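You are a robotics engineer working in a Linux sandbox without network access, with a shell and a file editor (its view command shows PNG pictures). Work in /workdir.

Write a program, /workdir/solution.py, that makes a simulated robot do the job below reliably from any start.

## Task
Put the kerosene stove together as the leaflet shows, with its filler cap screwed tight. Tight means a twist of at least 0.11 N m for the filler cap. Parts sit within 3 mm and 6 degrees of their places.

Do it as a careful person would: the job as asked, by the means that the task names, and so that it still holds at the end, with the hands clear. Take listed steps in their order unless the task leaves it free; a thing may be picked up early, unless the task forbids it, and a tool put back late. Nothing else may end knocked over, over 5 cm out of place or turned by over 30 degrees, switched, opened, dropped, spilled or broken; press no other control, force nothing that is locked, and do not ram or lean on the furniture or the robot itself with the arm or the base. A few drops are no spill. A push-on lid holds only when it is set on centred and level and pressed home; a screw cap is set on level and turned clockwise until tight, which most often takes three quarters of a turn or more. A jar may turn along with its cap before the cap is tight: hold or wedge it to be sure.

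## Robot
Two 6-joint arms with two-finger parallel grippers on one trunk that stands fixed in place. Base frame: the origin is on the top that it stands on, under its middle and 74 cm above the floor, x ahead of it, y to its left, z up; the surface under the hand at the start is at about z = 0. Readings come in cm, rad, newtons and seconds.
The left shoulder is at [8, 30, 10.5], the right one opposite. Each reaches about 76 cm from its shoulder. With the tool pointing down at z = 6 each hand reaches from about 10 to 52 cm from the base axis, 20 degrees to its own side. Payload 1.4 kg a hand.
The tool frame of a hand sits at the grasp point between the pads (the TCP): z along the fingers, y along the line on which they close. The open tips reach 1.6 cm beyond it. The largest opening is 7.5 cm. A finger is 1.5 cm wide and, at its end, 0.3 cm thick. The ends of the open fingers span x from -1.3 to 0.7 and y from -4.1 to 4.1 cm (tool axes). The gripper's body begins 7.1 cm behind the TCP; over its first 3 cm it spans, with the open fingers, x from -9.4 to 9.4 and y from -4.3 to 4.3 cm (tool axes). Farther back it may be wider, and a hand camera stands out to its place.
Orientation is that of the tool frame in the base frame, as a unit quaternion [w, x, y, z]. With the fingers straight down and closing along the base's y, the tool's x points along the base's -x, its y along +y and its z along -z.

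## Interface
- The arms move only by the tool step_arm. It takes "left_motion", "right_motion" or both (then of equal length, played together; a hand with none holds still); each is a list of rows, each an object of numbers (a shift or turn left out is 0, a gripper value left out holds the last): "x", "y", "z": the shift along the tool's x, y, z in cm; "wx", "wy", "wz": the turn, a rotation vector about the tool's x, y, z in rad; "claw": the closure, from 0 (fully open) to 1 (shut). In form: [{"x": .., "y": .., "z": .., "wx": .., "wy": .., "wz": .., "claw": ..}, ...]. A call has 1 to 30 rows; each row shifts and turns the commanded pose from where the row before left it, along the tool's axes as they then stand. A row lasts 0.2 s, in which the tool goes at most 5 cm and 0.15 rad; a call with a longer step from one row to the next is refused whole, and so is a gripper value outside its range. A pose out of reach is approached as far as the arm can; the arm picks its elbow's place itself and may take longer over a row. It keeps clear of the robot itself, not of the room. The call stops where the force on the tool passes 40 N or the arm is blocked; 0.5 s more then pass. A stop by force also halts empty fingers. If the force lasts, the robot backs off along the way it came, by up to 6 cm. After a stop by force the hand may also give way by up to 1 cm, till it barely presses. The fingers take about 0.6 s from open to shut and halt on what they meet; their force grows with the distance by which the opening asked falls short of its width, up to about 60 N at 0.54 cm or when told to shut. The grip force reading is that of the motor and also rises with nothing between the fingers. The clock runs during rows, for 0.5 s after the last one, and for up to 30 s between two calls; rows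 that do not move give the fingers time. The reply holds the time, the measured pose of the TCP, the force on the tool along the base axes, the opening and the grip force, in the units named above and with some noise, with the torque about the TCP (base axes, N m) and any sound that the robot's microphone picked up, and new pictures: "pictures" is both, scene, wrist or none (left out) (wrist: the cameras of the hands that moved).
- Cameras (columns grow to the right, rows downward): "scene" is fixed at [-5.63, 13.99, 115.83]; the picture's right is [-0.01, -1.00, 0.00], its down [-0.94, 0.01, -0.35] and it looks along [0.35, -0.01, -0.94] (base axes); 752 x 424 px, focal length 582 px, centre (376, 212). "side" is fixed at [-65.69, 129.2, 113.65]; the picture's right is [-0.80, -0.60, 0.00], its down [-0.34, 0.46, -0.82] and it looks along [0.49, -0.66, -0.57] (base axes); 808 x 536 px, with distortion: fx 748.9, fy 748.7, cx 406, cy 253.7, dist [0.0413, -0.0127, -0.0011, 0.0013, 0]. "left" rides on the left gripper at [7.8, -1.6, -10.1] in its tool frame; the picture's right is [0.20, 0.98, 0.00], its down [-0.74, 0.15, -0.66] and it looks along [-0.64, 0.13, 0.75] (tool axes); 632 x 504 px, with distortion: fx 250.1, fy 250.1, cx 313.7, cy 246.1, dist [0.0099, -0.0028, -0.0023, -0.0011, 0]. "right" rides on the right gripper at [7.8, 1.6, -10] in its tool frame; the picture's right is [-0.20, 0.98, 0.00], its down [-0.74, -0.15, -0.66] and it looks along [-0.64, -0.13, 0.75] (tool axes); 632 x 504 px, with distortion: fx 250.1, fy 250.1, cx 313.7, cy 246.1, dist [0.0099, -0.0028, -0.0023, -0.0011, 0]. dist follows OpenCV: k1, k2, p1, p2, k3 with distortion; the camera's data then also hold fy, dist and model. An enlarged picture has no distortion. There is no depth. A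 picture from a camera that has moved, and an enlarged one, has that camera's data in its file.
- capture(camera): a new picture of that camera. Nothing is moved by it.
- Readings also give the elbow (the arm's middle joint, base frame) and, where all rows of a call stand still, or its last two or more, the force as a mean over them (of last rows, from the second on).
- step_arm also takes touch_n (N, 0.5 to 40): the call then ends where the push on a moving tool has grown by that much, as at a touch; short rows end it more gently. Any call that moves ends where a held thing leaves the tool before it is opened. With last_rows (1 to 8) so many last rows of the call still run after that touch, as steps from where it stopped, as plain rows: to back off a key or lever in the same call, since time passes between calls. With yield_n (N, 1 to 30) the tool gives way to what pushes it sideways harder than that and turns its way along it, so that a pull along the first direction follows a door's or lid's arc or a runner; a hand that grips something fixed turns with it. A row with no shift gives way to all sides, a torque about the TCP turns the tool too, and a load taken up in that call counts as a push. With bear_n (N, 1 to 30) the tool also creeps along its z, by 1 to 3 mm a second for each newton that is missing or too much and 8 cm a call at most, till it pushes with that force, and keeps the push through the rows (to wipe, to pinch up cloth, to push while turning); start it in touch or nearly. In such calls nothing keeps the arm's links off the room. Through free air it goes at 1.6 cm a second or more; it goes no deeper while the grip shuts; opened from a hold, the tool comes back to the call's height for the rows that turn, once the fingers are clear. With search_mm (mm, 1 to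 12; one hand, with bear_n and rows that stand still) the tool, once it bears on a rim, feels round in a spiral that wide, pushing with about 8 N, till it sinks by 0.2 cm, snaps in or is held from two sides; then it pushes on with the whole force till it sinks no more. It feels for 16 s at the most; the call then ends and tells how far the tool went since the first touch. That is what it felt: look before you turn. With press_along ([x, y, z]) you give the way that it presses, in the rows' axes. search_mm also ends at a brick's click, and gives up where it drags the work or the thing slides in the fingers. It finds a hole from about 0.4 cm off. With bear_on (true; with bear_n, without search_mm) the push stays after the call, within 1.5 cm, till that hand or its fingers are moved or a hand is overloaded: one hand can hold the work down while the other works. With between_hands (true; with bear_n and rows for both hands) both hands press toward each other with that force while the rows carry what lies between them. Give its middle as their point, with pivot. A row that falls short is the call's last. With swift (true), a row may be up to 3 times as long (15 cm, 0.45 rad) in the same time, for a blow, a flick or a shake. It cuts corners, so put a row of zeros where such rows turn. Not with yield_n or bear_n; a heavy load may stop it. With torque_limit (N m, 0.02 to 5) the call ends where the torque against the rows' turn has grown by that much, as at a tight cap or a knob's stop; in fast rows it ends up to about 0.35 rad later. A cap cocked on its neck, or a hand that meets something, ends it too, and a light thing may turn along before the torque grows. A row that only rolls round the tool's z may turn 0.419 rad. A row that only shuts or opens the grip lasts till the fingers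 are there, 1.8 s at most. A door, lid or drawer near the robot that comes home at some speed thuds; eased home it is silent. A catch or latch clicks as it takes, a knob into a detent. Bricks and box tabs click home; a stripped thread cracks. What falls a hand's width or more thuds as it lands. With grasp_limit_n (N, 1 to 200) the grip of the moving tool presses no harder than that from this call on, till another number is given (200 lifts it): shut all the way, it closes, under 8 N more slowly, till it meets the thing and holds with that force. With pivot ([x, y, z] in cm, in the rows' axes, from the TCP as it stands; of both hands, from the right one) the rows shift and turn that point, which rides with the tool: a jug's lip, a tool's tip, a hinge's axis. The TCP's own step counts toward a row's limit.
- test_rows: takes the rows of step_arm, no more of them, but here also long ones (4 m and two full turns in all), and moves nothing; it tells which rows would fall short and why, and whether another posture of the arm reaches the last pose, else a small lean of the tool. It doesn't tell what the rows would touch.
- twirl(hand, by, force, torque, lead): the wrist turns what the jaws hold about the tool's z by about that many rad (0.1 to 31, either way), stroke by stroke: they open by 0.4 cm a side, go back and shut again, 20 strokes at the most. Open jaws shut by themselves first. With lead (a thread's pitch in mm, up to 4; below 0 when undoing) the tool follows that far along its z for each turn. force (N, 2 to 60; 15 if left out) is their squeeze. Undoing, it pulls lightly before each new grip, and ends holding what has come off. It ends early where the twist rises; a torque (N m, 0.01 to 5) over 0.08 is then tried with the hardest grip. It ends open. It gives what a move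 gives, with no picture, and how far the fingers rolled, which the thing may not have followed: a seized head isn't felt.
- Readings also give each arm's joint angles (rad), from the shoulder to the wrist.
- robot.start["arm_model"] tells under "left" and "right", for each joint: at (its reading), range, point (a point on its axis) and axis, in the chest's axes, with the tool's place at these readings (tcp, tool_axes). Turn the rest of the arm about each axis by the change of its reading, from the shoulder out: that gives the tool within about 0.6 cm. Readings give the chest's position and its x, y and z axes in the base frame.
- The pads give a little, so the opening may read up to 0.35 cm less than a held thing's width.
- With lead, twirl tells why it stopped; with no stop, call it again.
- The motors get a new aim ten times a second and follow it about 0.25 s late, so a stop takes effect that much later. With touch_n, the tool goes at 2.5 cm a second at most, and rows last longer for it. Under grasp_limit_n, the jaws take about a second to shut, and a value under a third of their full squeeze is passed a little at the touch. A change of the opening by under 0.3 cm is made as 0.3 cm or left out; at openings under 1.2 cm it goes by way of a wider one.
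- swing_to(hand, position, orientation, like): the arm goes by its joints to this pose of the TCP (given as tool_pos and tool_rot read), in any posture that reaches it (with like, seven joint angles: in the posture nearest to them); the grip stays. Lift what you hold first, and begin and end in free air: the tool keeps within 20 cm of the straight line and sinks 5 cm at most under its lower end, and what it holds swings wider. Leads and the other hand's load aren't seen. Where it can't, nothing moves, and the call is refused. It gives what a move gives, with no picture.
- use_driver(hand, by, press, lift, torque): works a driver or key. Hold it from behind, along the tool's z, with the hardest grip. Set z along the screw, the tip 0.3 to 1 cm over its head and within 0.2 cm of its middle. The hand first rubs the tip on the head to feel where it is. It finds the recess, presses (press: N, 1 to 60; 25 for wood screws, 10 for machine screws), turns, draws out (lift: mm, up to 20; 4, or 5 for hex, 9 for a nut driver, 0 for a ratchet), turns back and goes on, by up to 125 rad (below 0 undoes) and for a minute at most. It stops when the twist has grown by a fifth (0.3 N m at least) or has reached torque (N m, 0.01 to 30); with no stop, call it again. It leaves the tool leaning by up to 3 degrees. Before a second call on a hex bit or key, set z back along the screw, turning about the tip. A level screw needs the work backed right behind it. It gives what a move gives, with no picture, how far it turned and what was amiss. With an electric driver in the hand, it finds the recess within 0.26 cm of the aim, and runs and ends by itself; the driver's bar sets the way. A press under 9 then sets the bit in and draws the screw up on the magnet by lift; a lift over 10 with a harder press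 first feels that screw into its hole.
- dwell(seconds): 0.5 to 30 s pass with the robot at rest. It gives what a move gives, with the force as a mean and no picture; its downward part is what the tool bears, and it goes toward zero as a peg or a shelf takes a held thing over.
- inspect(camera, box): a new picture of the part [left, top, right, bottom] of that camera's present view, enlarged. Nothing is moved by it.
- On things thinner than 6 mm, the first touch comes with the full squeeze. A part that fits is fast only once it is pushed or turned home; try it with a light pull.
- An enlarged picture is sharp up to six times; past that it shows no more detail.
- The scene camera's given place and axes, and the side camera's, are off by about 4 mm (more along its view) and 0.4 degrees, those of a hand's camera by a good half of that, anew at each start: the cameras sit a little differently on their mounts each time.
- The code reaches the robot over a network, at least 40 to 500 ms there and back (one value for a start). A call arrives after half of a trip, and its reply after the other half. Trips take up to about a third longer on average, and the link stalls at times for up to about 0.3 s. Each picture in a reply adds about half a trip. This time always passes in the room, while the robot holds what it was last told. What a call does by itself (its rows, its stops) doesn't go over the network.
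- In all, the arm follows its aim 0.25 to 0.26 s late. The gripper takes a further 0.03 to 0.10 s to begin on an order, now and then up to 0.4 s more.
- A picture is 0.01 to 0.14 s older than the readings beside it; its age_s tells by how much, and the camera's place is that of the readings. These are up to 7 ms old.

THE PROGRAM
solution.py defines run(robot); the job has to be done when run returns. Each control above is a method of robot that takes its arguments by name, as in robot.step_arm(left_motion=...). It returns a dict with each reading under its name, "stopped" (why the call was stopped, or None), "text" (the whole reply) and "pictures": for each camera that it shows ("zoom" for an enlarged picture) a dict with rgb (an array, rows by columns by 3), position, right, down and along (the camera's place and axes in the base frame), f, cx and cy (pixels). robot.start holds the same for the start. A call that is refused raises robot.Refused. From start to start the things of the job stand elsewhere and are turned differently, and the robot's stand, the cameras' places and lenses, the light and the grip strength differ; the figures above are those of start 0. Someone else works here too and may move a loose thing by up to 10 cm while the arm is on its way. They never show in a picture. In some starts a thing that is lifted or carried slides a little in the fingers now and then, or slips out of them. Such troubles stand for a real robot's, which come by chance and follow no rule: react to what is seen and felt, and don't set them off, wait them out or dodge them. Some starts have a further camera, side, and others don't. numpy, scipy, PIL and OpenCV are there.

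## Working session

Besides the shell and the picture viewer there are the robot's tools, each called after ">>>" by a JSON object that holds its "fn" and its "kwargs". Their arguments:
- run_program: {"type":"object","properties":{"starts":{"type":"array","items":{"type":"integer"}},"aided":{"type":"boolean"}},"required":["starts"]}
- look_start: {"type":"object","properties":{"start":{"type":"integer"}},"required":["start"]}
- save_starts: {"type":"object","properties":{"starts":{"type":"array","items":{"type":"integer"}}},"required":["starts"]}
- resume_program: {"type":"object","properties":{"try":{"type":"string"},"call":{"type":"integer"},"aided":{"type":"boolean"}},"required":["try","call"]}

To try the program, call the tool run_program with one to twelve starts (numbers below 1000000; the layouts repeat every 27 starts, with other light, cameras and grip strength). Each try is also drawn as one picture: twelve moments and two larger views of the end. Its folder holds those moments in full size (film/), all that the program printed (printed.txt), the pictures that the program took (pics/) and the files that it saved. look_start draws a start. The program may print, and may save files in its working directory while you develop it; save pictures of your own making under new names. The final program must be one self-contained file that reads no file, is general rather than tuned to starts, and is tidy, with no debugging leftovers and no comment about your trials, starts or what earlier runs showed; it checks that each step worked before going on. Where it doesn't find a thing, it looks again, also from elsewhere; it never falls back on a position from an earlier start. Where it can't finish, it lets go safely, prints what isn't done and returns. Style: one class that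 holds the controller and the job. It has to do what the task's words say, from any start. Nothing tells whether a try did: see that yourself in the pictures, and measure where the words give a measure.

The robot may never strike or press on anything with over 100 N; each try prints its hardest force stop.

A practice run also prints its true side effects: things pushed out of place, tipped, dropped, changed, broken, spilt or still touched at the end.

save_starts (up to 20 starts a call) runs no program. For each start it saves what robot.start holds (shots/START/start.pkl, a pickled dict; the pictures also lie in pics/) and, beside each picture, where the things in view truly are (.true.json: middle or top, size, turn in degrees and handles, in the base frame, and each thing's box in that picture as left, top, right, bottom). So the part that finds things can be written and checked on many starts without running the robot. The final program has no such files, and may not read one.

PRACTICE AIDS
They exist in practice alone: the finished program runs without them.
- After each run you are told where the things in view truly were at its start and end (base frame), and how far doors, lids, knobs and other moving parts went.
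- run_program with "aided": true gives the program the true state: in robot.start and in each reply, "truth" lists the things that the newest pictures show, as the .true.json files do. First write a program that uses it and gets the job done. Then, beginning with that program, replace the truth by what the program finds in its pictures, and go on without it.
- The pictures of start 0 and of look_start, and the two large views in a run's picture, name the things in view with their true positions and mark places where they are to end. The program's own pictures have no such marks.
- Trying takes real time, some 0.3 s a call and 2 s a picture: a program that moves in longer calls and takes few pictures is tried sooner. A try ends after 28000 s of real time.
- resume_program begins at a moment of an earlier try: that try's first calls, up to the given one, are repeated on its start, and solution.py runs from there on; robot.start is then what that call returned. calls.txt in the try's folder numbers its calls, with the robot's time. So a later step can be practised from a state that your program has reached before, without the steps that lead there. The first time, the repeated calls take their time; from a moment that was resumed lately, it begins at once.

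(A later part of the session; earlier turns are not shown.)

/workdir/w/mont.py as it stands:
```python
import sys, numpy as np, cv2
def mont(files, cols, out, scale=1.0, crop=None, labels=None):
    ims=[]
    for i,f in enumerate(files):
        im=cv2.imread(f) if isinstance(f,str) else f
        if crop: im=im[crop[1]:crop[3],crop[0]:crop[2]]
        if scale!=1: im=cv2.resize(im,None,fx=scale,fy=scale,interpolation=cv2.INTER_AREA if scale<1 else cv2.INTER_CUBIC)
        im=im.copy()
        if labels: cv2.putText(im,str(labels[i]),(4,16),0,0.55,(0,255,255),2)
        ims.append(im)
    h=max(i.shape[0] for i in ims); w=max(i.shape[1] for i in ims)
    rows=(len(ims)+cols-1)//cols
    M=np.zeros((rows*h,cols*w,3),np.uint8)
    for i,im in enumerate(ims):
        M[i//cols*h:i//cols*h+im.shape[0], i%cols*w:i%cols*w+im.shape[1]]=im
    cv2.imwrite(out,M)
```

```bash
cd /workdir; ls -R runs/003_start22; cat runs/003_start22/calls.txt; head -c 1500 runs/003_start22/printed.txt
```

```text
runs/003_start22:
calls.txt
film
film.png
pics
printed.txt
solution.py

runs/003_start22/film:
00_0s.png
01_0s.png
02_0s.png
03_0s.png
04_0s.png
05_0s.png
06_3s.png
07_3s.png
08_3s.png
09_3s.png
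10_3s.png
11_3s.png

runs/003_start22/pics:
000_left.json
000_left.png
000_right.json
000_right.png
000_scene.json
000_scene.png
000_side.json
000_side.png
001_zoom.json
001_zoom.png
002_zoom.json
002_zoom.png
003_zoom.json
003_zoom.png
004_zoom.json
004_zoom.png
005_zoom.json
005_zoom.png
1 0.2 s inspect
2 0.7 s inspect
3 1.3 s inspect
4 1.8 s inspect
5 2.3 s inspect
(424, 752, 3)
{'position': array([  6.88, -27.68, 124.69]), 'right': array([ 0.0893, -0.996 ,  0.    ]), 'down': array([-0.9708, -0.0871, -0.2236]), 'along': array([ 0.2227,  0.02  , -0.9747]), 'f': 1705.0, 'cx': 337.8, 'cy': 686.9, 'age_s': 0.042, 'rgb': (424, 752, 3)}
4.24 times; it has an f, cx and cy of its own
{'position': array([  6.88, -27.68, 124.69]), 'right': array([ 0.0893, -0.996 ,  0.    ]), 'down': array([-0.9708, -0.0871, -0.2236]), 'along': array([ 0.2227,  0.02  , -0.9747]), 'f': 3779.9, 'cx': 667.4, 'cy': 1429.3, 'age_s': 0.043, 'rgb': (424, 752, 3)}
9.40 times; it has an f, cx and cy of its own
{'position': array([  6.88, -27.68, 124.69]), 'right': array([ 0.0893, -0.996 ,  0.    ]), 'down': array([-0.9708, -0.0871, -0.2236]), 'along': array([ 0.2227,  0.02  , -0.9747]), 'f': 3779.9, 'cx': -84.6, 'cy': 1429.3, 'age_s': 0.033, 'rgb': (424, 752, 3)}
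9.40 times; it has an f, cx and cy of its own
{'position': array([  6.88, -27.68, 124.69]), 'right': array([ 0.0893, -0.996 ,  0.    ]), 'down': array([-0.9708, -0.0871, -0.2236]), 'along': array([ 0.2227,  0.02  , -0.9747]), 'f': 3410.0, 'cx': 638.9, 'cy': 949.8, 'age_s': 0.023, 'rgb': (424, 752, 3)}
8.48 times; it has an f, cx and cy of its own
{'position': array([  6.88, -27.68, 124.69]), 'right': array([ 0.0893, -0.996 ,  0.    ]), 'down': array([-0.9708, -0.0871, -0.2236]), 'along': array([ 0.2227,  0.02  , -0.9747]), 'f': 3410.0, 'cx': -39.5, 'cy': 949.8, 'age_s': 0.037, 'rgb': (424, 752, 3)}
8.48 times; it 
```

View /workdir/runs/003_start22/film.png

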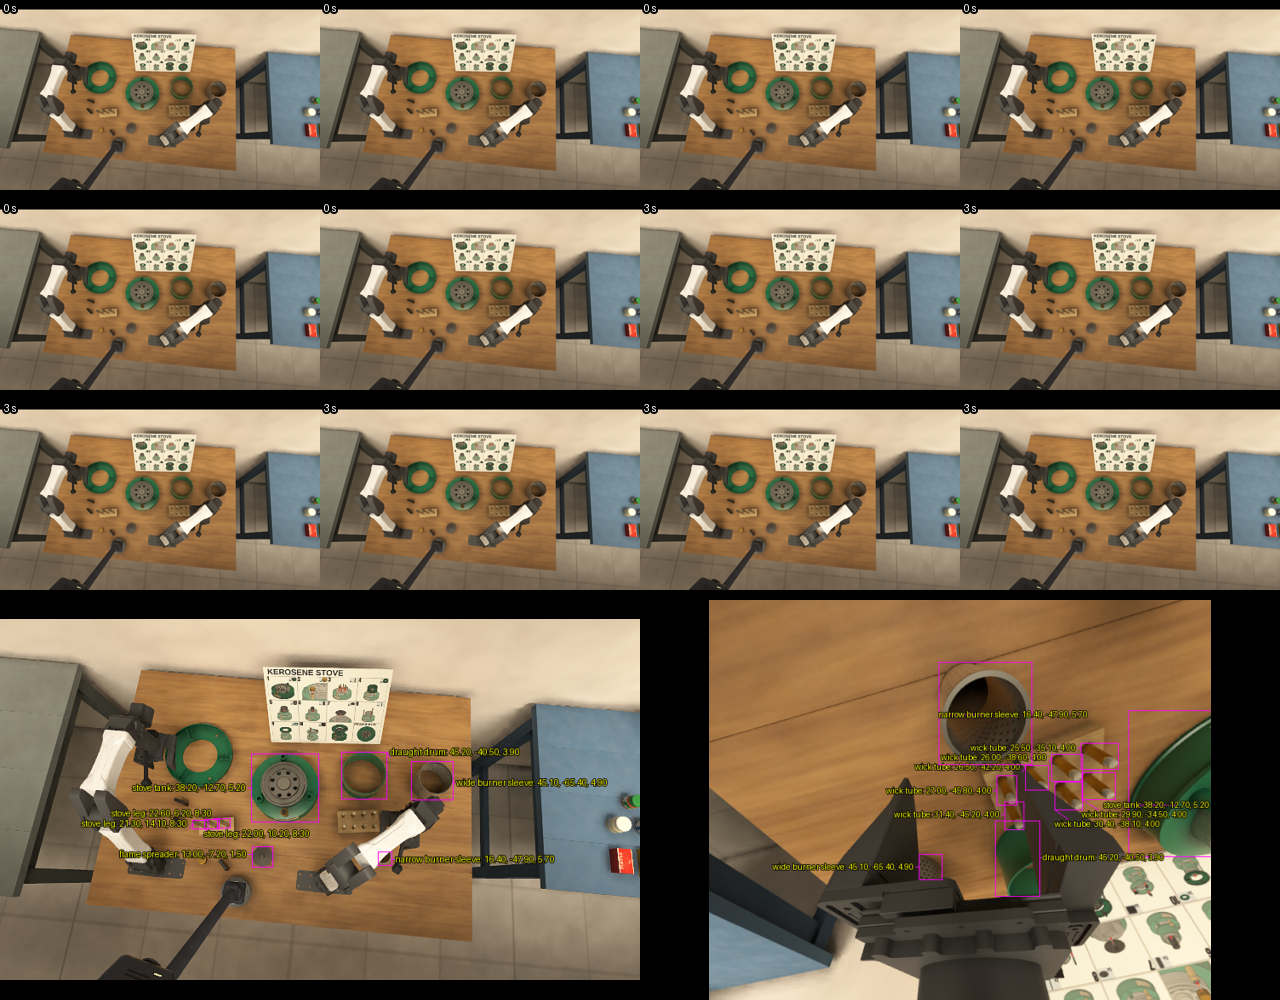

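```bash
cd /workdir; python3 -c "
import sys; sys.path.insert(0,'w')
from mont import mont
mont([f'runs/003_start22/pics/00{i}_zoom.png' for i in (2,3,4,5)],2,'w/m0.png',1.25)
"
```

```text
(no output)
```

View /workdir/w/m0.png

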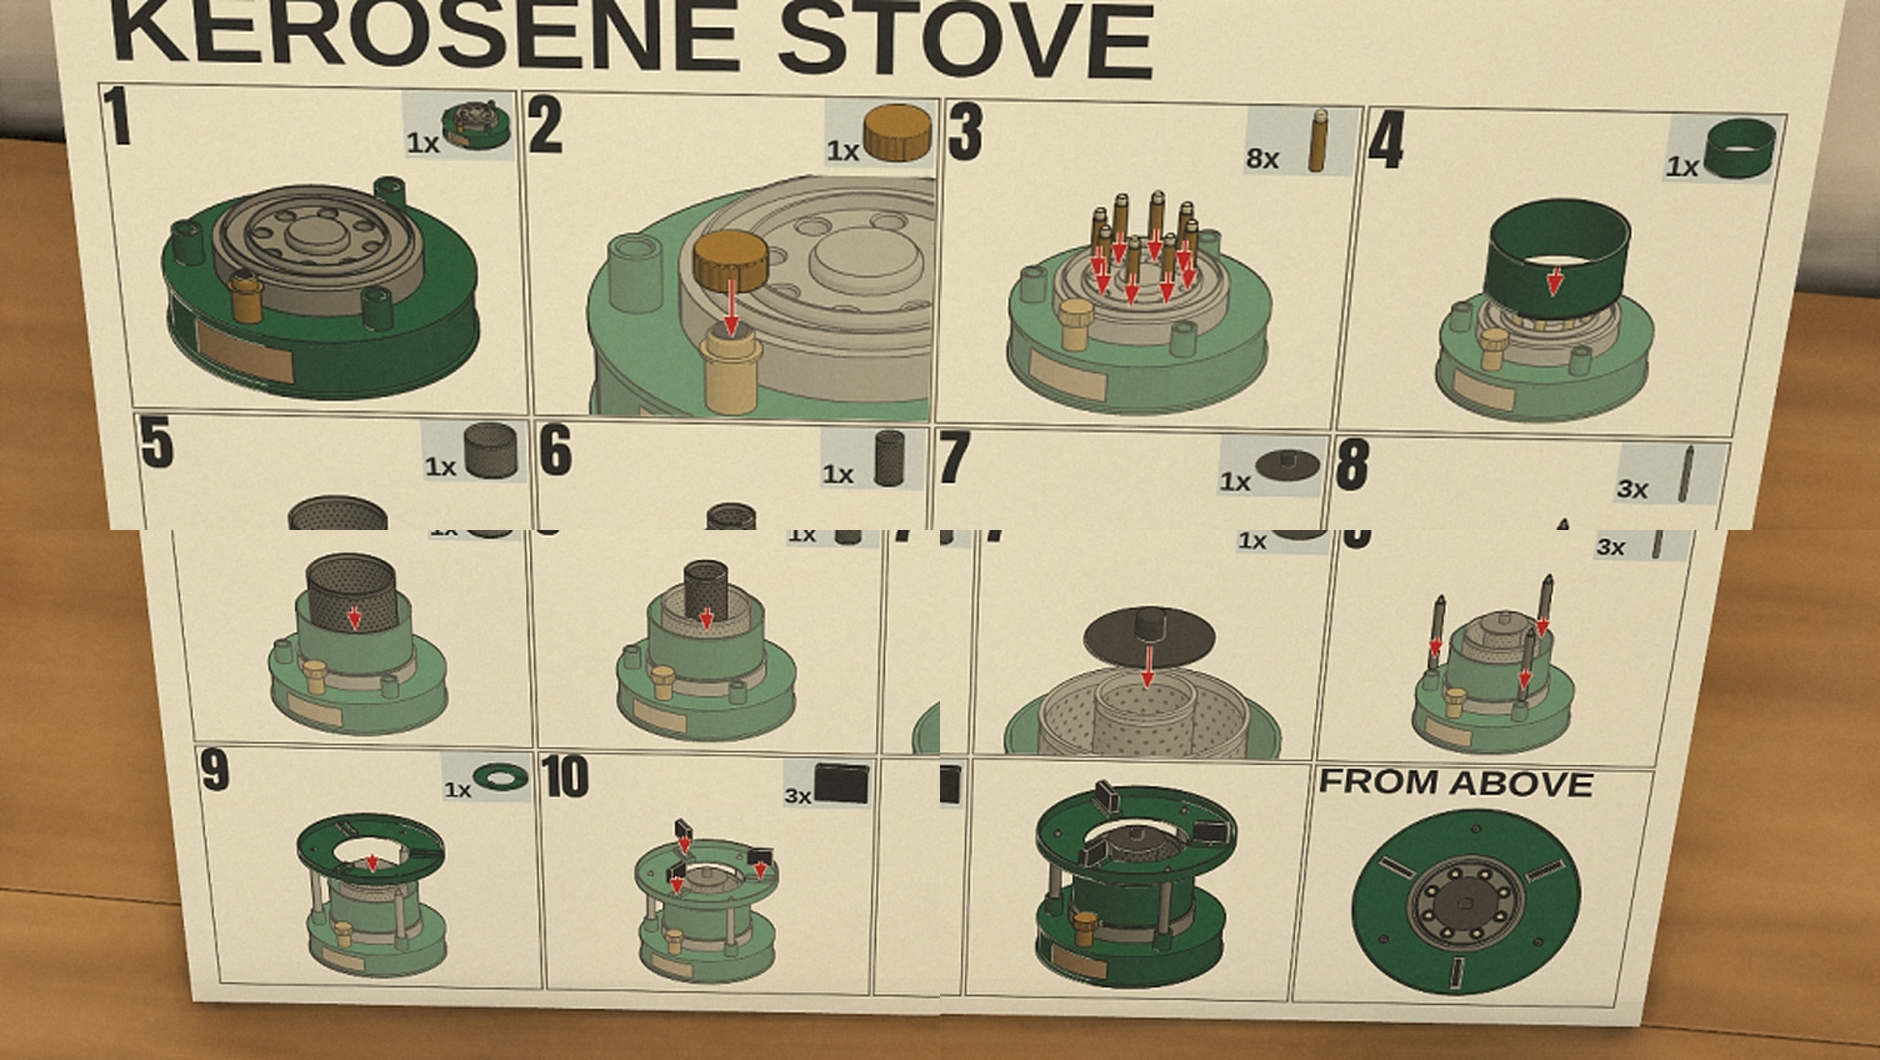

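```bash
cd /workdir; cat > solution.py <<'E'
import numpy as np, os, sys, time, pickle
from PIL import Image
def proj(p,X):
    d=np.array(X,float)-p['position']
    return np.array([p['cx']+p['f']*d@p['right']/(d@p['along']), p['cy']+p['f']*d@p['down']/(d@p['along'])])
def run(robot):
    print(os.getcwd(), os.listdir('.'), sys.version, os.cpu_count())
    T=robot.start['truth']
    done=set()
    for cam in ('scene','side'):
        p=robot.start['pictures'][cam]
        H,W=p['rgb'].shape[:2]
        pts=[]
        for t in T:
            if (cam,t['name']) in done: continue
            done.add((cam,t['name']))
            pts.append((t['name'],t['centre']))
        pts+= [('plate',[42,16,1]),('sup',[23,21,1]),('cap',[9,11,1])]
        for n,c in pts:
            u=proj(p,c)
            k=5 if n in('stove tank','plate') else 6
            b=[u[0]-W/k/2,u[1]-H/k/2,u[0]+W/k/2,u[1]+H/k/2]
            t0=time.time()
            try:
                r=robot.inspect(camera=cam,box=[int(x) for x in b])
                print(cam,n,r['text'],time.time()-t0)
            except Exception as e: print(e)
E
```

```text
(no output)
```

>>> {"fn": "run_program", "kwargs": {"starts": [22], "aided": true}}

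```text
start 22: the program ran to its end; ended at 10 s after 20 calls; force stops 0; side effects: none; picture: runs/004_start22/film.png
truly, at the start (base frame, cm): stove tank middle [38.2, -12.7, 5.2], turned -82.0 degrees; wick tube middle [25.5, -35.1, 4.0], turned -82.0 degrees; wick tube middle [26.0, -38.6, 4.0], turned -82.0 degrees; wick tube middle [26.5, -42.2, 4.0], turned -82.0 degrees; wick tube middle [27.0, -45.8, 4.0], turned -82.0 degrees; wick tube middle [29.9, -34.5, 4.0], turned -82.0 degrees; wick tube middle [30.4, -38.1, 4.0], turned -82.0 degrees; wick tube middle [30.9, -41.6, 4.0], turned -82.0 degrees; wick tube middle [31.4, -45.2, 4.0], turned -82.0 degrees; draught drum middle [45.2, -40.5, 3.9], turned -80.0 degrees; wide burner sleeve middle [45.1, -65.4, 4.9], turned -61.0 degrees; narrow burner sleeve middle [16.4, -47.9, 5.7], turned -129.0 degrees; flame spreader middle [13.0, -7.2, 1.5], turned 98.0 degrees; stove leg middle [21.3, 14.1, 8.3], turned -81.0 degrees; stove leg middle [22.0, 10.2, 8.3], turned -81.0 degrees; stove leg middle [22.6, 6.2, 8.3], turned -81.0 degrees
truly, at the end (base frame, cm): stove tank middle [38.2, -12.7, 5.2], turned -82.0 degrees; wick tube middle [25.5, -35.1, 4.0], turned -82.0 degrees; wick tube middle [26.0, -38.6, 4.0], turned -82.0 degrees; wick tube middle [26.5, -42.2, 4.0], turned -82.0 degrees; wick tube middle [27.0, -45.8, 4.0], turned -82.0 degrees; wick tube middle [29.9, -34.5, 4.0], turned -82.0 degrees; wick tube middle [30.4, -38.1, 4.0], turned -82.0 degrees; wick tube middle [30.9, -41.6, 4.0], turned -82.0 degrees; wick tube middle [31.4, -45.2, 4.0], turned -82.0 degrees; draught drum middle [45.2, -40.5, 3.9], turned -80.0 degrees; wide burner sleeve middle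 [45.1, -65.4, 4.9], turned -61.0 degrees; narrow burner sleeve middle [16.4, -47.9, 5.7], turned -129.0 degrees; flame spreader middle [13.0, -7.2, 1.5], turned 98.0 degrees; stove leg middle [21.3, 14.1, 8.3], turned -81.0 degrees; stove leg middle [22.0, 10.2, 8.3], turned -81.0 degrees; stove leg middle [22.6, 6.2, 8.3], turned -81.0 degrees
/workdir/runs/004_start22 ['.link', 'solution.py', 'printed.txt', 'pics'] 3.13.15 (main, Aug  5 2026, 12:25:43) [GCC 15.3.0] 2
scene stove tank 4.99 times; it has an f, cx and cy of its own 0.7389810085296631
scene wick tube 6.02 times; it has an f, cx and cy of its own 0.7959983348846436
scene draught drum 5.97 times; it has an f, cx and cy of its own 0.8907322883605957
scene wide burner sleeve 5.97 times; it has an f, cx and cy of its own 0.9026365280151367
scene narrow burner sleeve 6.02 times; it has an f, cx and cy of its own 0.8171350955963135
scene flame spreader 5.97 times; it has an f, cx and cy of its own 0.9388434886932373
scene stove leg 5.97 times; it has an f, cx and cy of its own 0.8255181312561035
scene plate 4.99 times; it has an f, cx and cy of its own 0.9278843402862549
scene sup 5.97 times; it has an f, cx and cy of its own 0.9035725593566895
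scene cap 5.97 times; it has an f, cx and cy of its own 0.8311233520507812
side stove tank 5.02 times; it has an f, cx and cy of its own 1.1761748790740967
side wick tube 6.05 times; it has an f, cx and cy of its own 1.1815528869628906
side draught drum 6.04 times; it has an f, cx and cy of its own 1.1463797092437744
side wide burner sleeve 6.06 times; it has an f, cx and cy of its own 1.1555707454681396
side narrow burner sleeve 6.06 times; it has an f, cx and cy of its own 1.1316258907318115
side flame spreader 5.99 times; it has an f, cx and cy of its own 1.0444517135620117
side stove leg 6.04 times; it has an f, cx and cy of its own 1.155102252960205
side plate 5.01 times; it has an f, cx and cy of its own 1.0185391902923584
side sup 6.00 times; it has an f, cx and cy of its own 1.0581531524658203
side cap 6.05 times; it has an f, cx and cy of its own 1.1101810932159424
```

```bash
cd /workdir; python3 -c "
import sys; sys.path.insert(0,'w')
from mont import mont
mont([f'runs/004_start22/pics/{i:03d}_zoom.png' for i in (1,8,2,7,9,10)],2,'w/m0.png',1.1)
mont([f'runs/004_start22/pics/{i:03d}_zoom.png' for i in (11,18,12,17,19,16)],3,'w/m1.png',0.8)
"
```

```text
[ WARN:0@0.433] global loadsave.cpp:275 findDecoder imread_('runs/004_start22/pics/012_zoom.png'): can't open/read file: check file path/integrity
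Traceback (most recent call last):
  File "<string>", line 5, in <module>
    mont([f'runs/004_start22/pics/{i:03d}_zoom.png' for i in (11,18,12,17,19,16)],3,'w/m1.png',0.8)
    ~~~~^^^^^^^^^^^^^^^^^^^^^^^^^^^^^^^^^^^^^^^^^^^^^^^^^^^^^^^^^^^^^^^^^^^^^^^^^^^^^^^^^^^^^^^^^^^
  File "/workdir/w/mont.py", line 7, in mont
    if scale!=1: im=cv2.resize(im,None,fx=scale,fy=scale,interpolation=cv2.INTER_AREA if scale<1 else cv2.INTER_CUBIC)
                    ~~~~~~~~~~^^^^^^^^^^^^^^^^^^^^^^^^^^^^^^^^^^^^^^^^^^^^^^^^^^^^^^^^^^^^^^^^^^^^^^^^^^^^^^^^^^^^^^^^
cv2.error: OpenCV(4.12.0) /io/opencv/modules/imgproc/src/resize.cpp:4208: error: (-215:Assertion failed) !ssize.empty() in function 'resize'
```

View /workdir/w/m0.png

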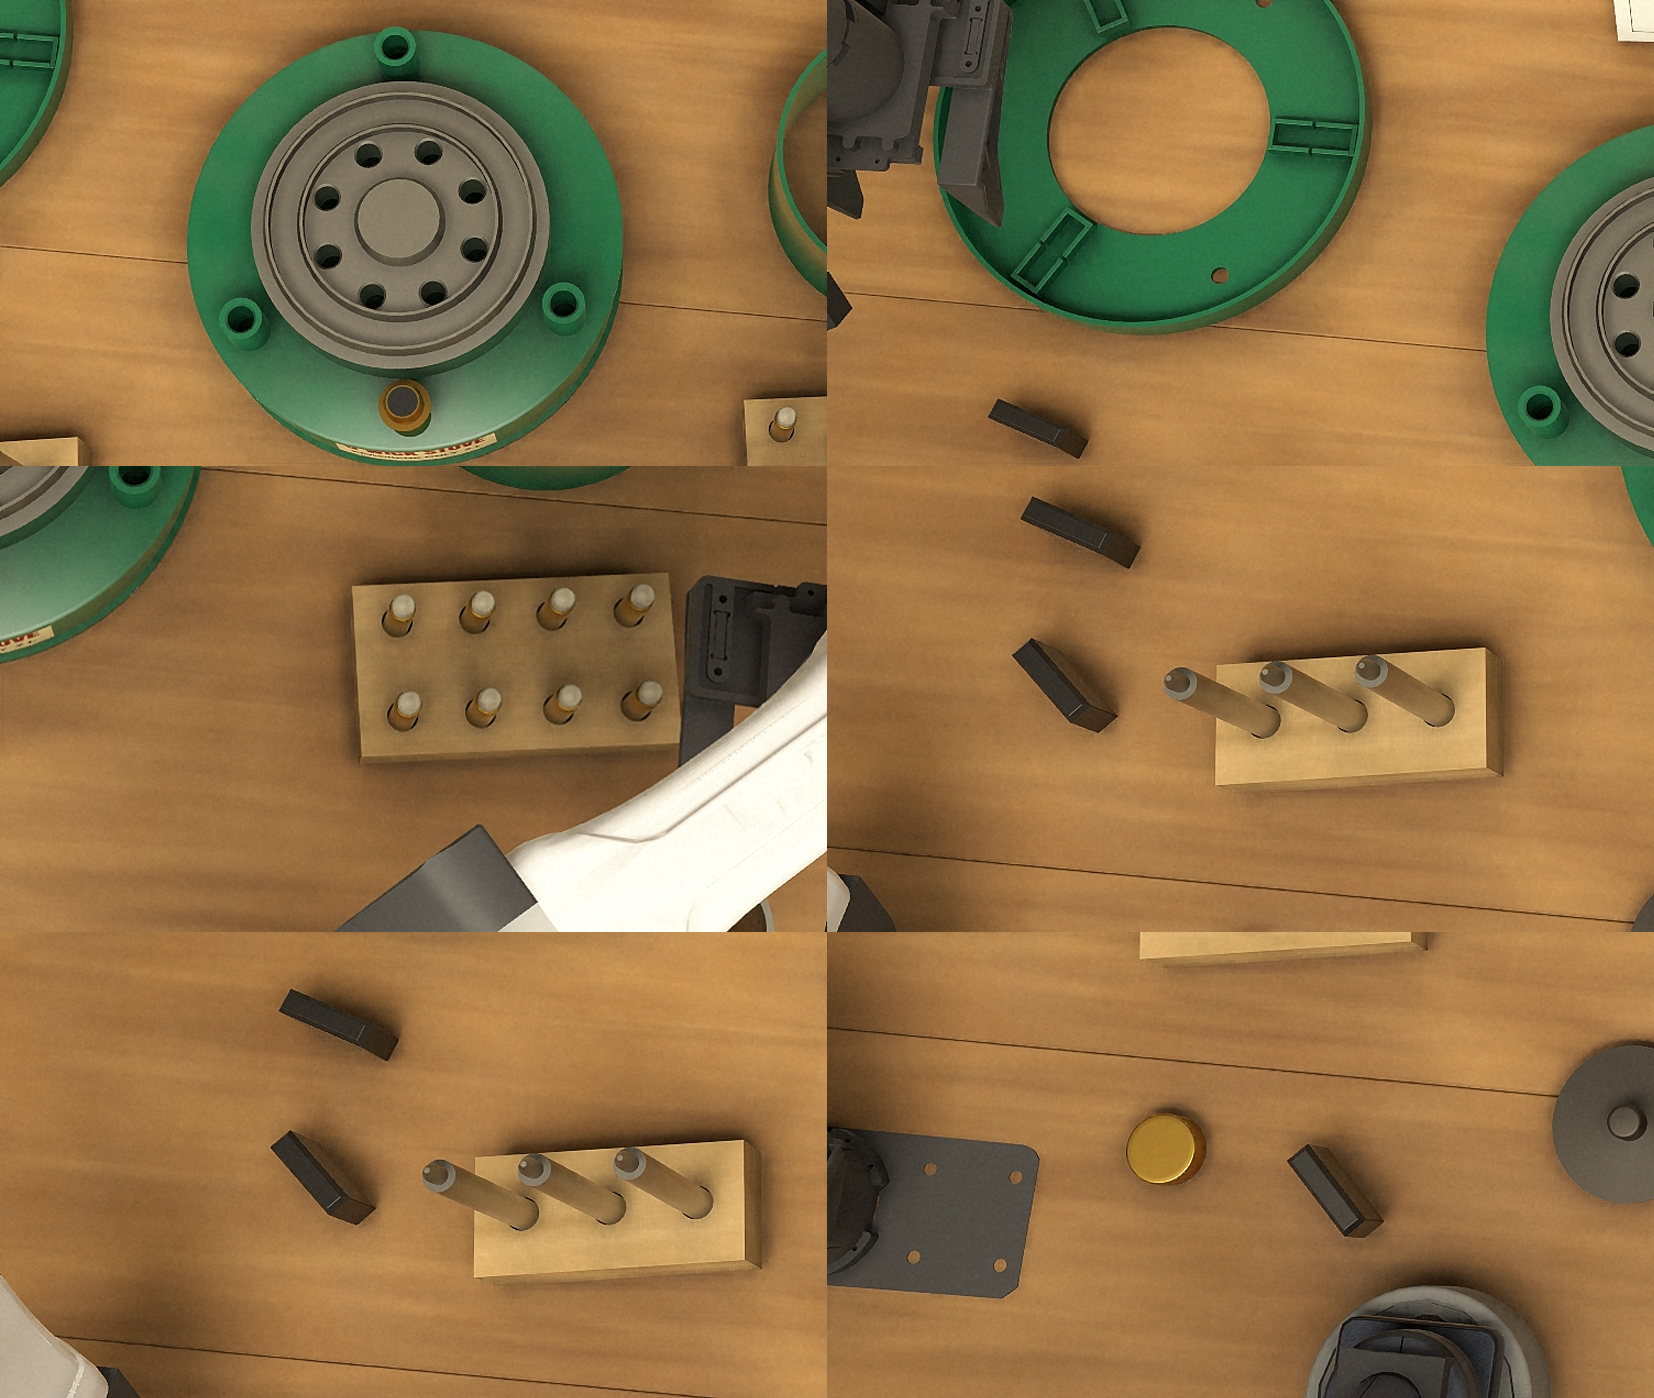

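View /workdir/w/m1.png

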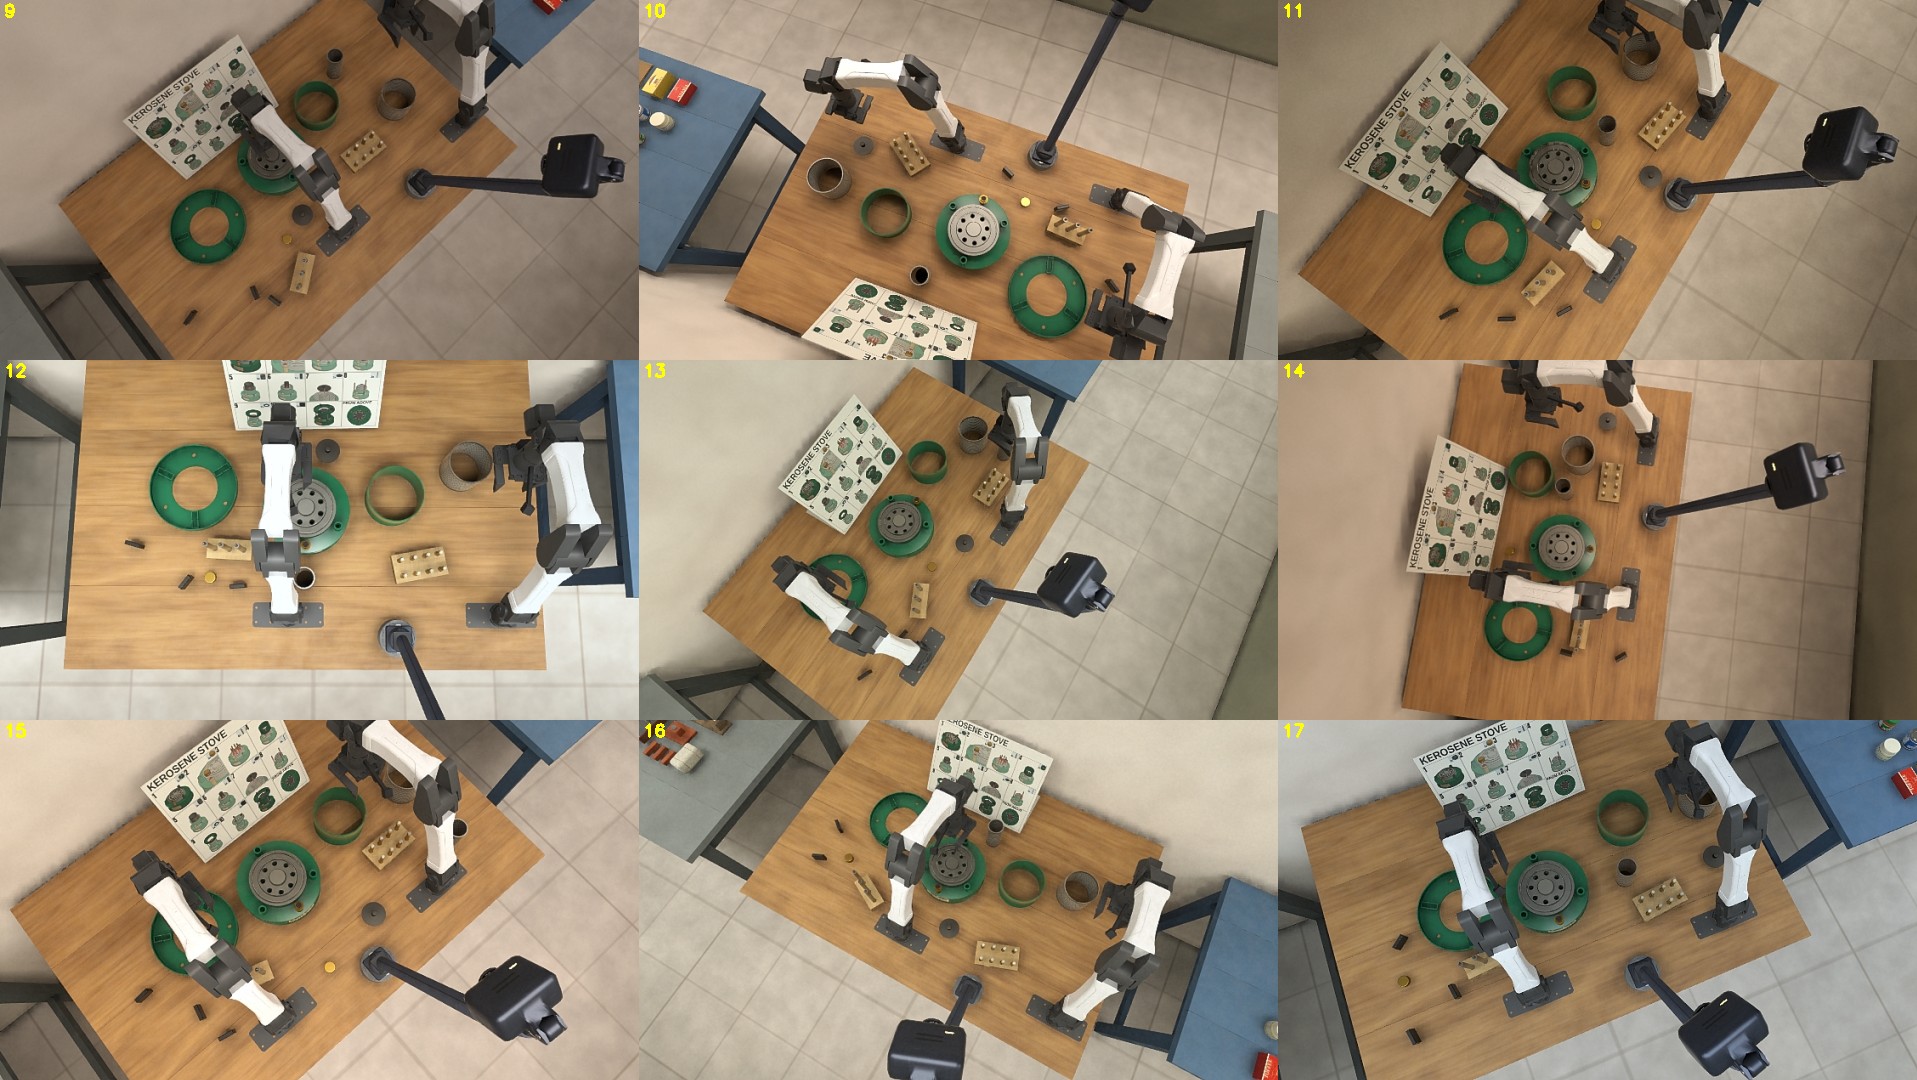

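```bash
cd /workdir; ls -la runs/004_start22 runs/004_start22/pics; df -h . /tmp; which gcc cc g++ clang; pip list 2>/dev/null | head -50
```

```text
runs/004_start22:
total 976
drwxr-xr-x 4 agent agent   4096 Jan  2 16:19 .
drwxr-xr-x 4 agent agent   4096 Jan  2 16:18 ..
-rw-r--r-- 1 agent agent    331 Jan  1  1970 calls.txt
drwxr-xr-x 2 agent agent   4096 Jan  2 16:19 film
-rw-r--r-- 1 agent agent 968263 Jan  1  1970 film.png
drwxr-xr-x 2 agent agent   4096 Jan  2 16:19 pics
-rw-r--r-- 1 agent agent   1762 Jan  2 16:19 printed.txt
-rw-r--r-- 1 agent agent   1068 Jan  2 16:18 solution.py

runs/004_start22/pics:
total 12780
drwxr-xr-x 2 agent agent   4096 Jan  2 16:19 .
drwxr-xr-x 4 agent agent   4096 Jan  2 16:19 ..
-rw-r--r-- 1 agent agent    275 Jan  1  1970 000_left.json
-rw-r--r-- 1 agent agent 434010 Jan  1  1970 000_left.png
-rw-r--r-- 1 agent agent    276 Jan  1  1970 000_right.json
-rw-r--r-- 1 agent agent 477262 Jan  1  1970 000_right.png
-rw-r--r-- 1 agent agent    193 Jan  1  1970 000_scene.json
-rw-r--r-- 1 agent agent 521036 Jan  1  1970 000_scene.png
-rw-r--r-- 1 agent agent    275 Jan  1  1970 000_side.json
-rw-r--r-- 1 agent agent 663769 Jan  1  1970 000_side.png
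-rw-r--r-- 1 agent agent    194 Jan  1  1970 001_zoom.json
-rw-r--r-- 1 agent agent 499327 Jan  1  1970 001_zoom.png
-rw-r--r-- 1 agent agent    193 Jan  1  1970 002_zoom.json
-rw-r--r-- 1 agent agent 469354 Jan  1  1970 002_zoom.png
-rw-r--r-- 1 agent agent    193 Jan  1  1970 003_zoom.json
-rw-r--r-- 1 agent agent 464022 Jan  1  1970 003_zoom.png
-rw-r--r-- 1 agent agent    195 Jan  1  1970 004_zoom.json
-rw-r--r-- 1 agent agent 479553 Jan  1  1970 004_zoom.png
-rw-r--r-- 1 agent agent    195 Jan  1  1970 005_zoom.json
-rw-r--r-- 1 agent agent 476170 Jan  1  1970 005_zoom.png
-rw-r--r-- 1 agent agent    195 Jan  1  1970 006_zoom.json
-rw-r--r-- 1 agent agent 455905 Jan  1  1970 006_zoom.png
-rw-r--r-- 1 agent agent    194 Jan  1  1970 007_zoom.json
-rw-r--r-- 1 agent agent 457722 Jan  1  1970 007_zoom.png
-rw-r--r-- 1 agent agent    195 Jan  1  1970 008_zoom.json
-rw-r--r-- 1 agent agent 488704 Jan  1  1970 008_zoom.png
-rw-r--r-- 1 agent agent    194 Jan  1  1970 009_zoom.json
-rw-r--r-- 1 agent agent 458022 Jan  1  1970 009_zoom.png
-rw-r--r-- 1 agent agent    196 Jan  1  1970 010_zoom.json
-rw-r--r-- 1 agent agent 463584 Jan  1  1970 010_zoom.png
-rw-r--r-- 1 agent agent    197 Jan  1  1970 011_zoom.json
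-rw-r--r-- 1 agent agent 639525 Jan  1  1970 011_zoom.png
-rw-r--r-- 1 agent agent    197 Jan  1  1970 013_zoom.json
-rw-r--r-- 1 agent agent 606671 Jan  1  1970 013_zoom.png
-rw-r--r-- 1 agent agent    197 Jan  1  1970 014_zoom.json
-rw-r--r-- 1 agent agent 620128 Jan  1  1970 014_zoom.png
-rw-r--r-- 1 agent agent    197 Jan  1  1970 015_zoom.json
-rw-r--r-- 1 agent agent 628141 Jan  1  1970 015_zoom.png
-rw-r--r-- 1 agent agent    198 Jan  1  1970 016_zoom.json
-rw-r--r-- 1 agent agent 610797 Jan  1  1970 016_zoom.png
-rw-r--r-- 1 agent agent    197 Jan  1  1970 017_zoom.json
-rw-r--r-- 1 agent agent 592384 Jan  1  1970 017_zoom.png
-rw-r--r-- 1 agent agent    198 Jan  1  1970 018_zoom.json
-rw-r--r-- 1 agent agent 600649 Jan  1  1970 018_zoom.png
-rw-r--r-- 1 agent agent    199 Jan  1  1970 019_zoom.json
-rw-r--r-- 1 agent agent 620121 Jan  1  1970 019_zoom.png
-rw-r--r-- 1 agent agent    198 Jan  1  1970 020_zoom.json
-rw-r--r-- 1 agent agent 605721 Jan  1  1970 020_zoom.png
-rw-r--r-- 1 agent agent    198 Jan  1  1970 021_zoom.json
-rw-r--r-- 1 agent agent 593647 Jan  1  1970 021_zoom.png
Filesystem      Size  Used Avail Use% Mounted on
/dev/vda        252G  1.7G   80G   3% /
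/dev/vda        252G  1.7G   80G   3% /which: no gcc in (/usr/local/sbin:/usr/local/bin:/usr/sbin:/usr/bin:/sbin:/bin)
which: no cc in (/usr/local/sbin:/usr/local/bin:/usr/sbin:/usr/bin:/sbin:/bin)
which: no g++ in (/usr/local/sbin:/usr/local/bin:/usr/sbin:/usr/bin:/sbin:/bin)
which: no clang in (/usr/local/sbin:/usr/local/bin:/usr/sbin:/usr/bin:/sbin:/bin)
```

```bash
cd /workdir; python3 -c "
import sys; sys.path.insert(0,'w')
from mont import mont
mont([f'runs/004_start22/pics/{i:03d}_zoom.png' for i in (11,19,13,18,20,21)],3,'w/m1.png',0.8)
"; python3 -m pip list 2>/dev/null | head -40; python3 -c "import numba" ; python3 -c "import matplotlib; print(matplotlib.__version__)"; python3 -c "import mujoco"
```

```text
Traceback (most recent call last):
  File "<string>", line 1, in <module>
    import numba
ModuleNotFoundError: No module named 'numba'
Traceback (most recent call last):
  File "<string>", line 1, in <module>
    import matplotlib; print(matplotlib.__version__)
    ^^^^^^^^^^^^^^^^^
ModuleNotFoundError: No module named 'matplotlib'
```

View /workdir/w/m1.png

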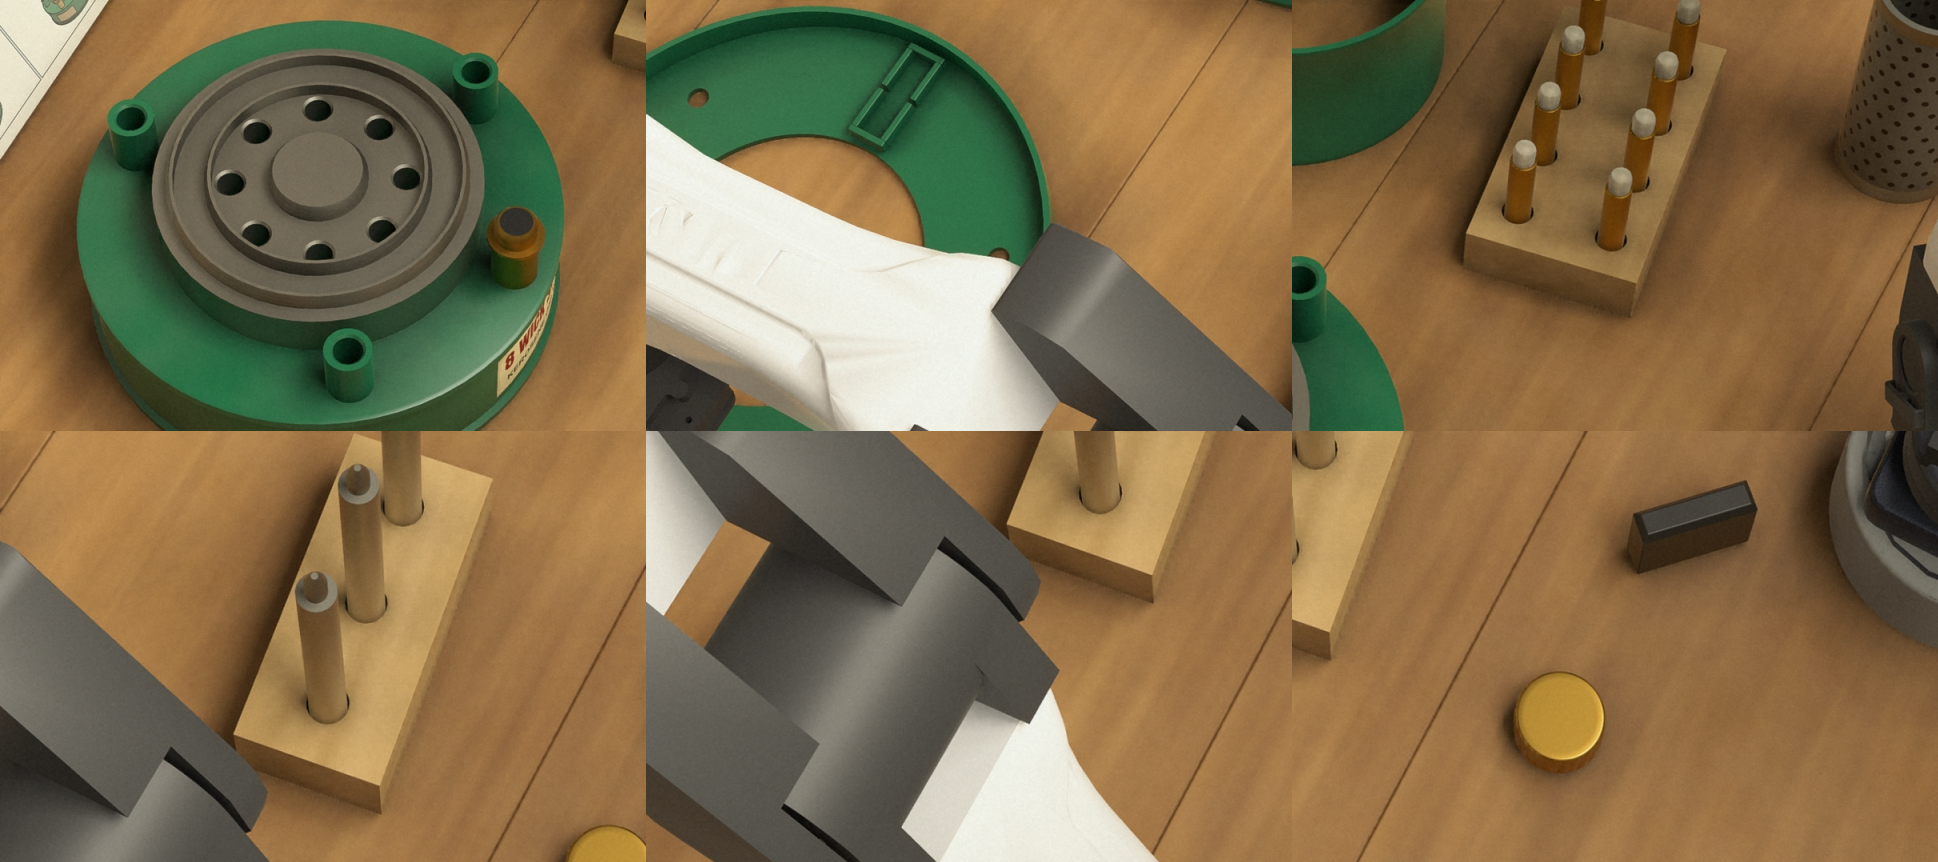

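```bash
cd /workdir; cat > w/kin.py <<'E'
import numpy as np
from scipy.spatial.transform import Rotation as Rot
def pose(R,p):
    T=np.eye(4); T[:3,:3]=R; T[:3,3]=p; return T
def rotv(v): return Rot.from_rotvec(v).as_matrix()
def logr(R): return Rot.from_matrix(R).as_rotvec()
def rx(a): return rotv([a,0,0])
def ry(a): return rotv([0,a,0])
def rz(a): return rotv([0,0,a])
def inv(T): return pose(T[:3,:3].T,-T[:3,:3].T@T[:3,3])
def qmat(q): return Rot.from_quat([q[1],q[2],q[3],q[0]]).as_matrix()
def read_pose(r,h): return pose(qmat(r[h+'_tool_rot']),r[h+'_tool_pos'])
BASE={'left':np.array([6.,30,10.5]),'right':np.array([6.,-30,10.5])}
L0,L1,L2,A2,L3,L4,X4=2.0,26.4,25.224,0.2402,7.4,16.63,4.4
def canon(h,j):
    s=-1 if h=='left' else 1
    return np.array([s*j[0],j[1],j[3],j[4],s*(j[5]-np.pi/2),s*j[6]])
def fk(h,q):
    R=rz(q[0]); p=BASE[h]+R@[L0,0,0]
    p=p+R@ry(q[1])@[0,0,L1]
    p=p+R@ry(q[1]+q[2]-A2)@[0,0,L2]
    R=R@ry(q[1]+q[2]+q[3]); p=p+R@[0,0,L3]
    R=R@rx(q[4])@rz(q[5])
    return pose(R,p+R@[X4,0,L4])
def ik(h,T):
    R=T[:3,:3]; w=T[:3,3]-R@[X4,0,L4]-BASE[h]
    q0=np.arctan2(w[1],w[0]); M=rz(-q0)@R
    z=M[:,2]; pitch=np.arctan2(z[0],z[2])%(2*np.pi); q4=-np.arcsin(z[1])
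    N=(ry(pitch)@rx(q4)).T@M; q5=np.arctan2(N[1,0],N[0,0])
    a=np.hypot(w[0],w[1])-L0-L3*np.sin(pitch); b=w[2]-L3*np.cos(pitch)
    c=(a*a+b*b-L1*L1-L2*L2)/(2*L1*L2)
    if abs(c)>1: return None
    e=np.arccos(c); q1=np.arctan2(a,b)-np.arctan2(L2*np.sin(e),L1+L2*np.cos(e))
    q2=e+A2
    return np.array([q0,q1,q2,pitch-q1-q2,q4,q5])
LO=np.array([-2.58,-1.536,0.30,-1.536,-1.536,-2.059]); HI=np.array([2.58,2.059,3.054,1.536,1.536,2.059])
def ok(q,m=0.02): return q is not None and np.all(q>LO+m) and np.all(q<HI-m)
def tool(p,az,tilt,roll=0):
    return pose(rz(az)@ry(np.pi-tilt)@rz(roll),p)
E
cat > w/t1.py <<'E'
import sys,pickle; sys.path.insert(0,'w')
from kin import *
np.set_printoptions(precision=3,suppress=True,linewidth=200)
for s in (0,2,6,13,22):
    d=pickle.load(open(f'shots/{s}/start.pkl','rb'))
    for h in ('left','right'):
        q=canon(h,d['arm_model'][h]['at']); T=fk(h,q); M=read_pose(d,h)
        E=inv(M)@T
        p=d['pictures'][h]; C=inv(M)@pose(np.c_[p['right'],p['down'],p['along']],p['position'])
        print(s,h,q,E[:3,3],logr(E[:3,:3]),np.abs(ik(h,T)-q).max(), C[:3,3], logr(C[:3,:3]))
E
python3 w/t1.py
```

```text
0 left [-0.009  0.431  1.314  1.421  0.007 -0.011] [-0.005  0.01  -0.012] [-0.001  0.001 -0.   ] 4.440892098500626e-16 [  7.807  -1.686 -10.072] [-0.599 -0.486  1.305]
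0 right [ 0.009  0.443  1.288  1.447 -0.009  0.006] [-0.002 -0.002  0.   ] [-0.001  0.001  0.001] 1.1102230246251565e-15 [  7.889   1.662 -10.035] [-0.513 -0.631  1.691]
2 left [-0.008  0.437  1.276  1.436  0.006 -0.009] [-0.024 -0.005 -0.007] [0.    0.001 0.001] 2.7755575615628914e-16 [  7.814  -1.675 -10.073] [-0.598 -0.488  1.306]
2 right [-1.363  0.281  1.487  1.367  0.003 -1.358] [-0.001  0.003  0.008] [-0.001  0.    -0.   ] 2.220446049250313e-16 [  7.89    1.643 -10.018] [-0.516 -0.631  1.691]
6 left [-0.01   0.432  1.316  1.399  0.008 -0.009] [-0.004  0.008  0.024] [-0.    -0.001  0.   ] 4.440892098500626e-16 [  7.87   -1.661 -10.04 ] [-0.602 -0.49   1.303]
6 right [-0.957  0.047  1.784  1.307  0.008 -0.955] [-0.001 -0.016 -0.004] [ 0.    -0.002  0.   ] 4.440892098500626e-16 [  7.904   1.624 -10.026] [-0.519 -0.635  1.69 ]
13 left [-0.01   0.432  1.317  1.401  0.007 -0.01 ] [-0.007  0.005 -0.014] [ 0.001  0.    -0.001] 8.881784197001252e-16 [  7.851  -1.681 -10.088] [-0.598 -0.488  1.304]
13 right [-0.909  0.051  1.773  1.302  0.009 -0.906] [0.009 0.013 0.008] [-0. -0. -0.] 4.440892098500626e-16 [  7.907   1.678 -10.018] [-0.515 -0.632  1.691]
22 left [-0.008  0.43   1.347  1.377  0.008 -0.01 ] [-0.015  0.006  0.014] [-0.    -0.001 -0.   ] 2.220446049250313e-16 [  7.855  -1.685 -10.058] [-0.6   -0.489  1.302]
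22 right [-0.944  0.046  1.742  1.356  0.005 -0.953] [ 0.012  0.001 -0.011] [-0.001 -0.001  0.   ] 4.440892098500626e-16 [  7.904   1.659 -10.046] [-0.517 -0.633  1.689]
```

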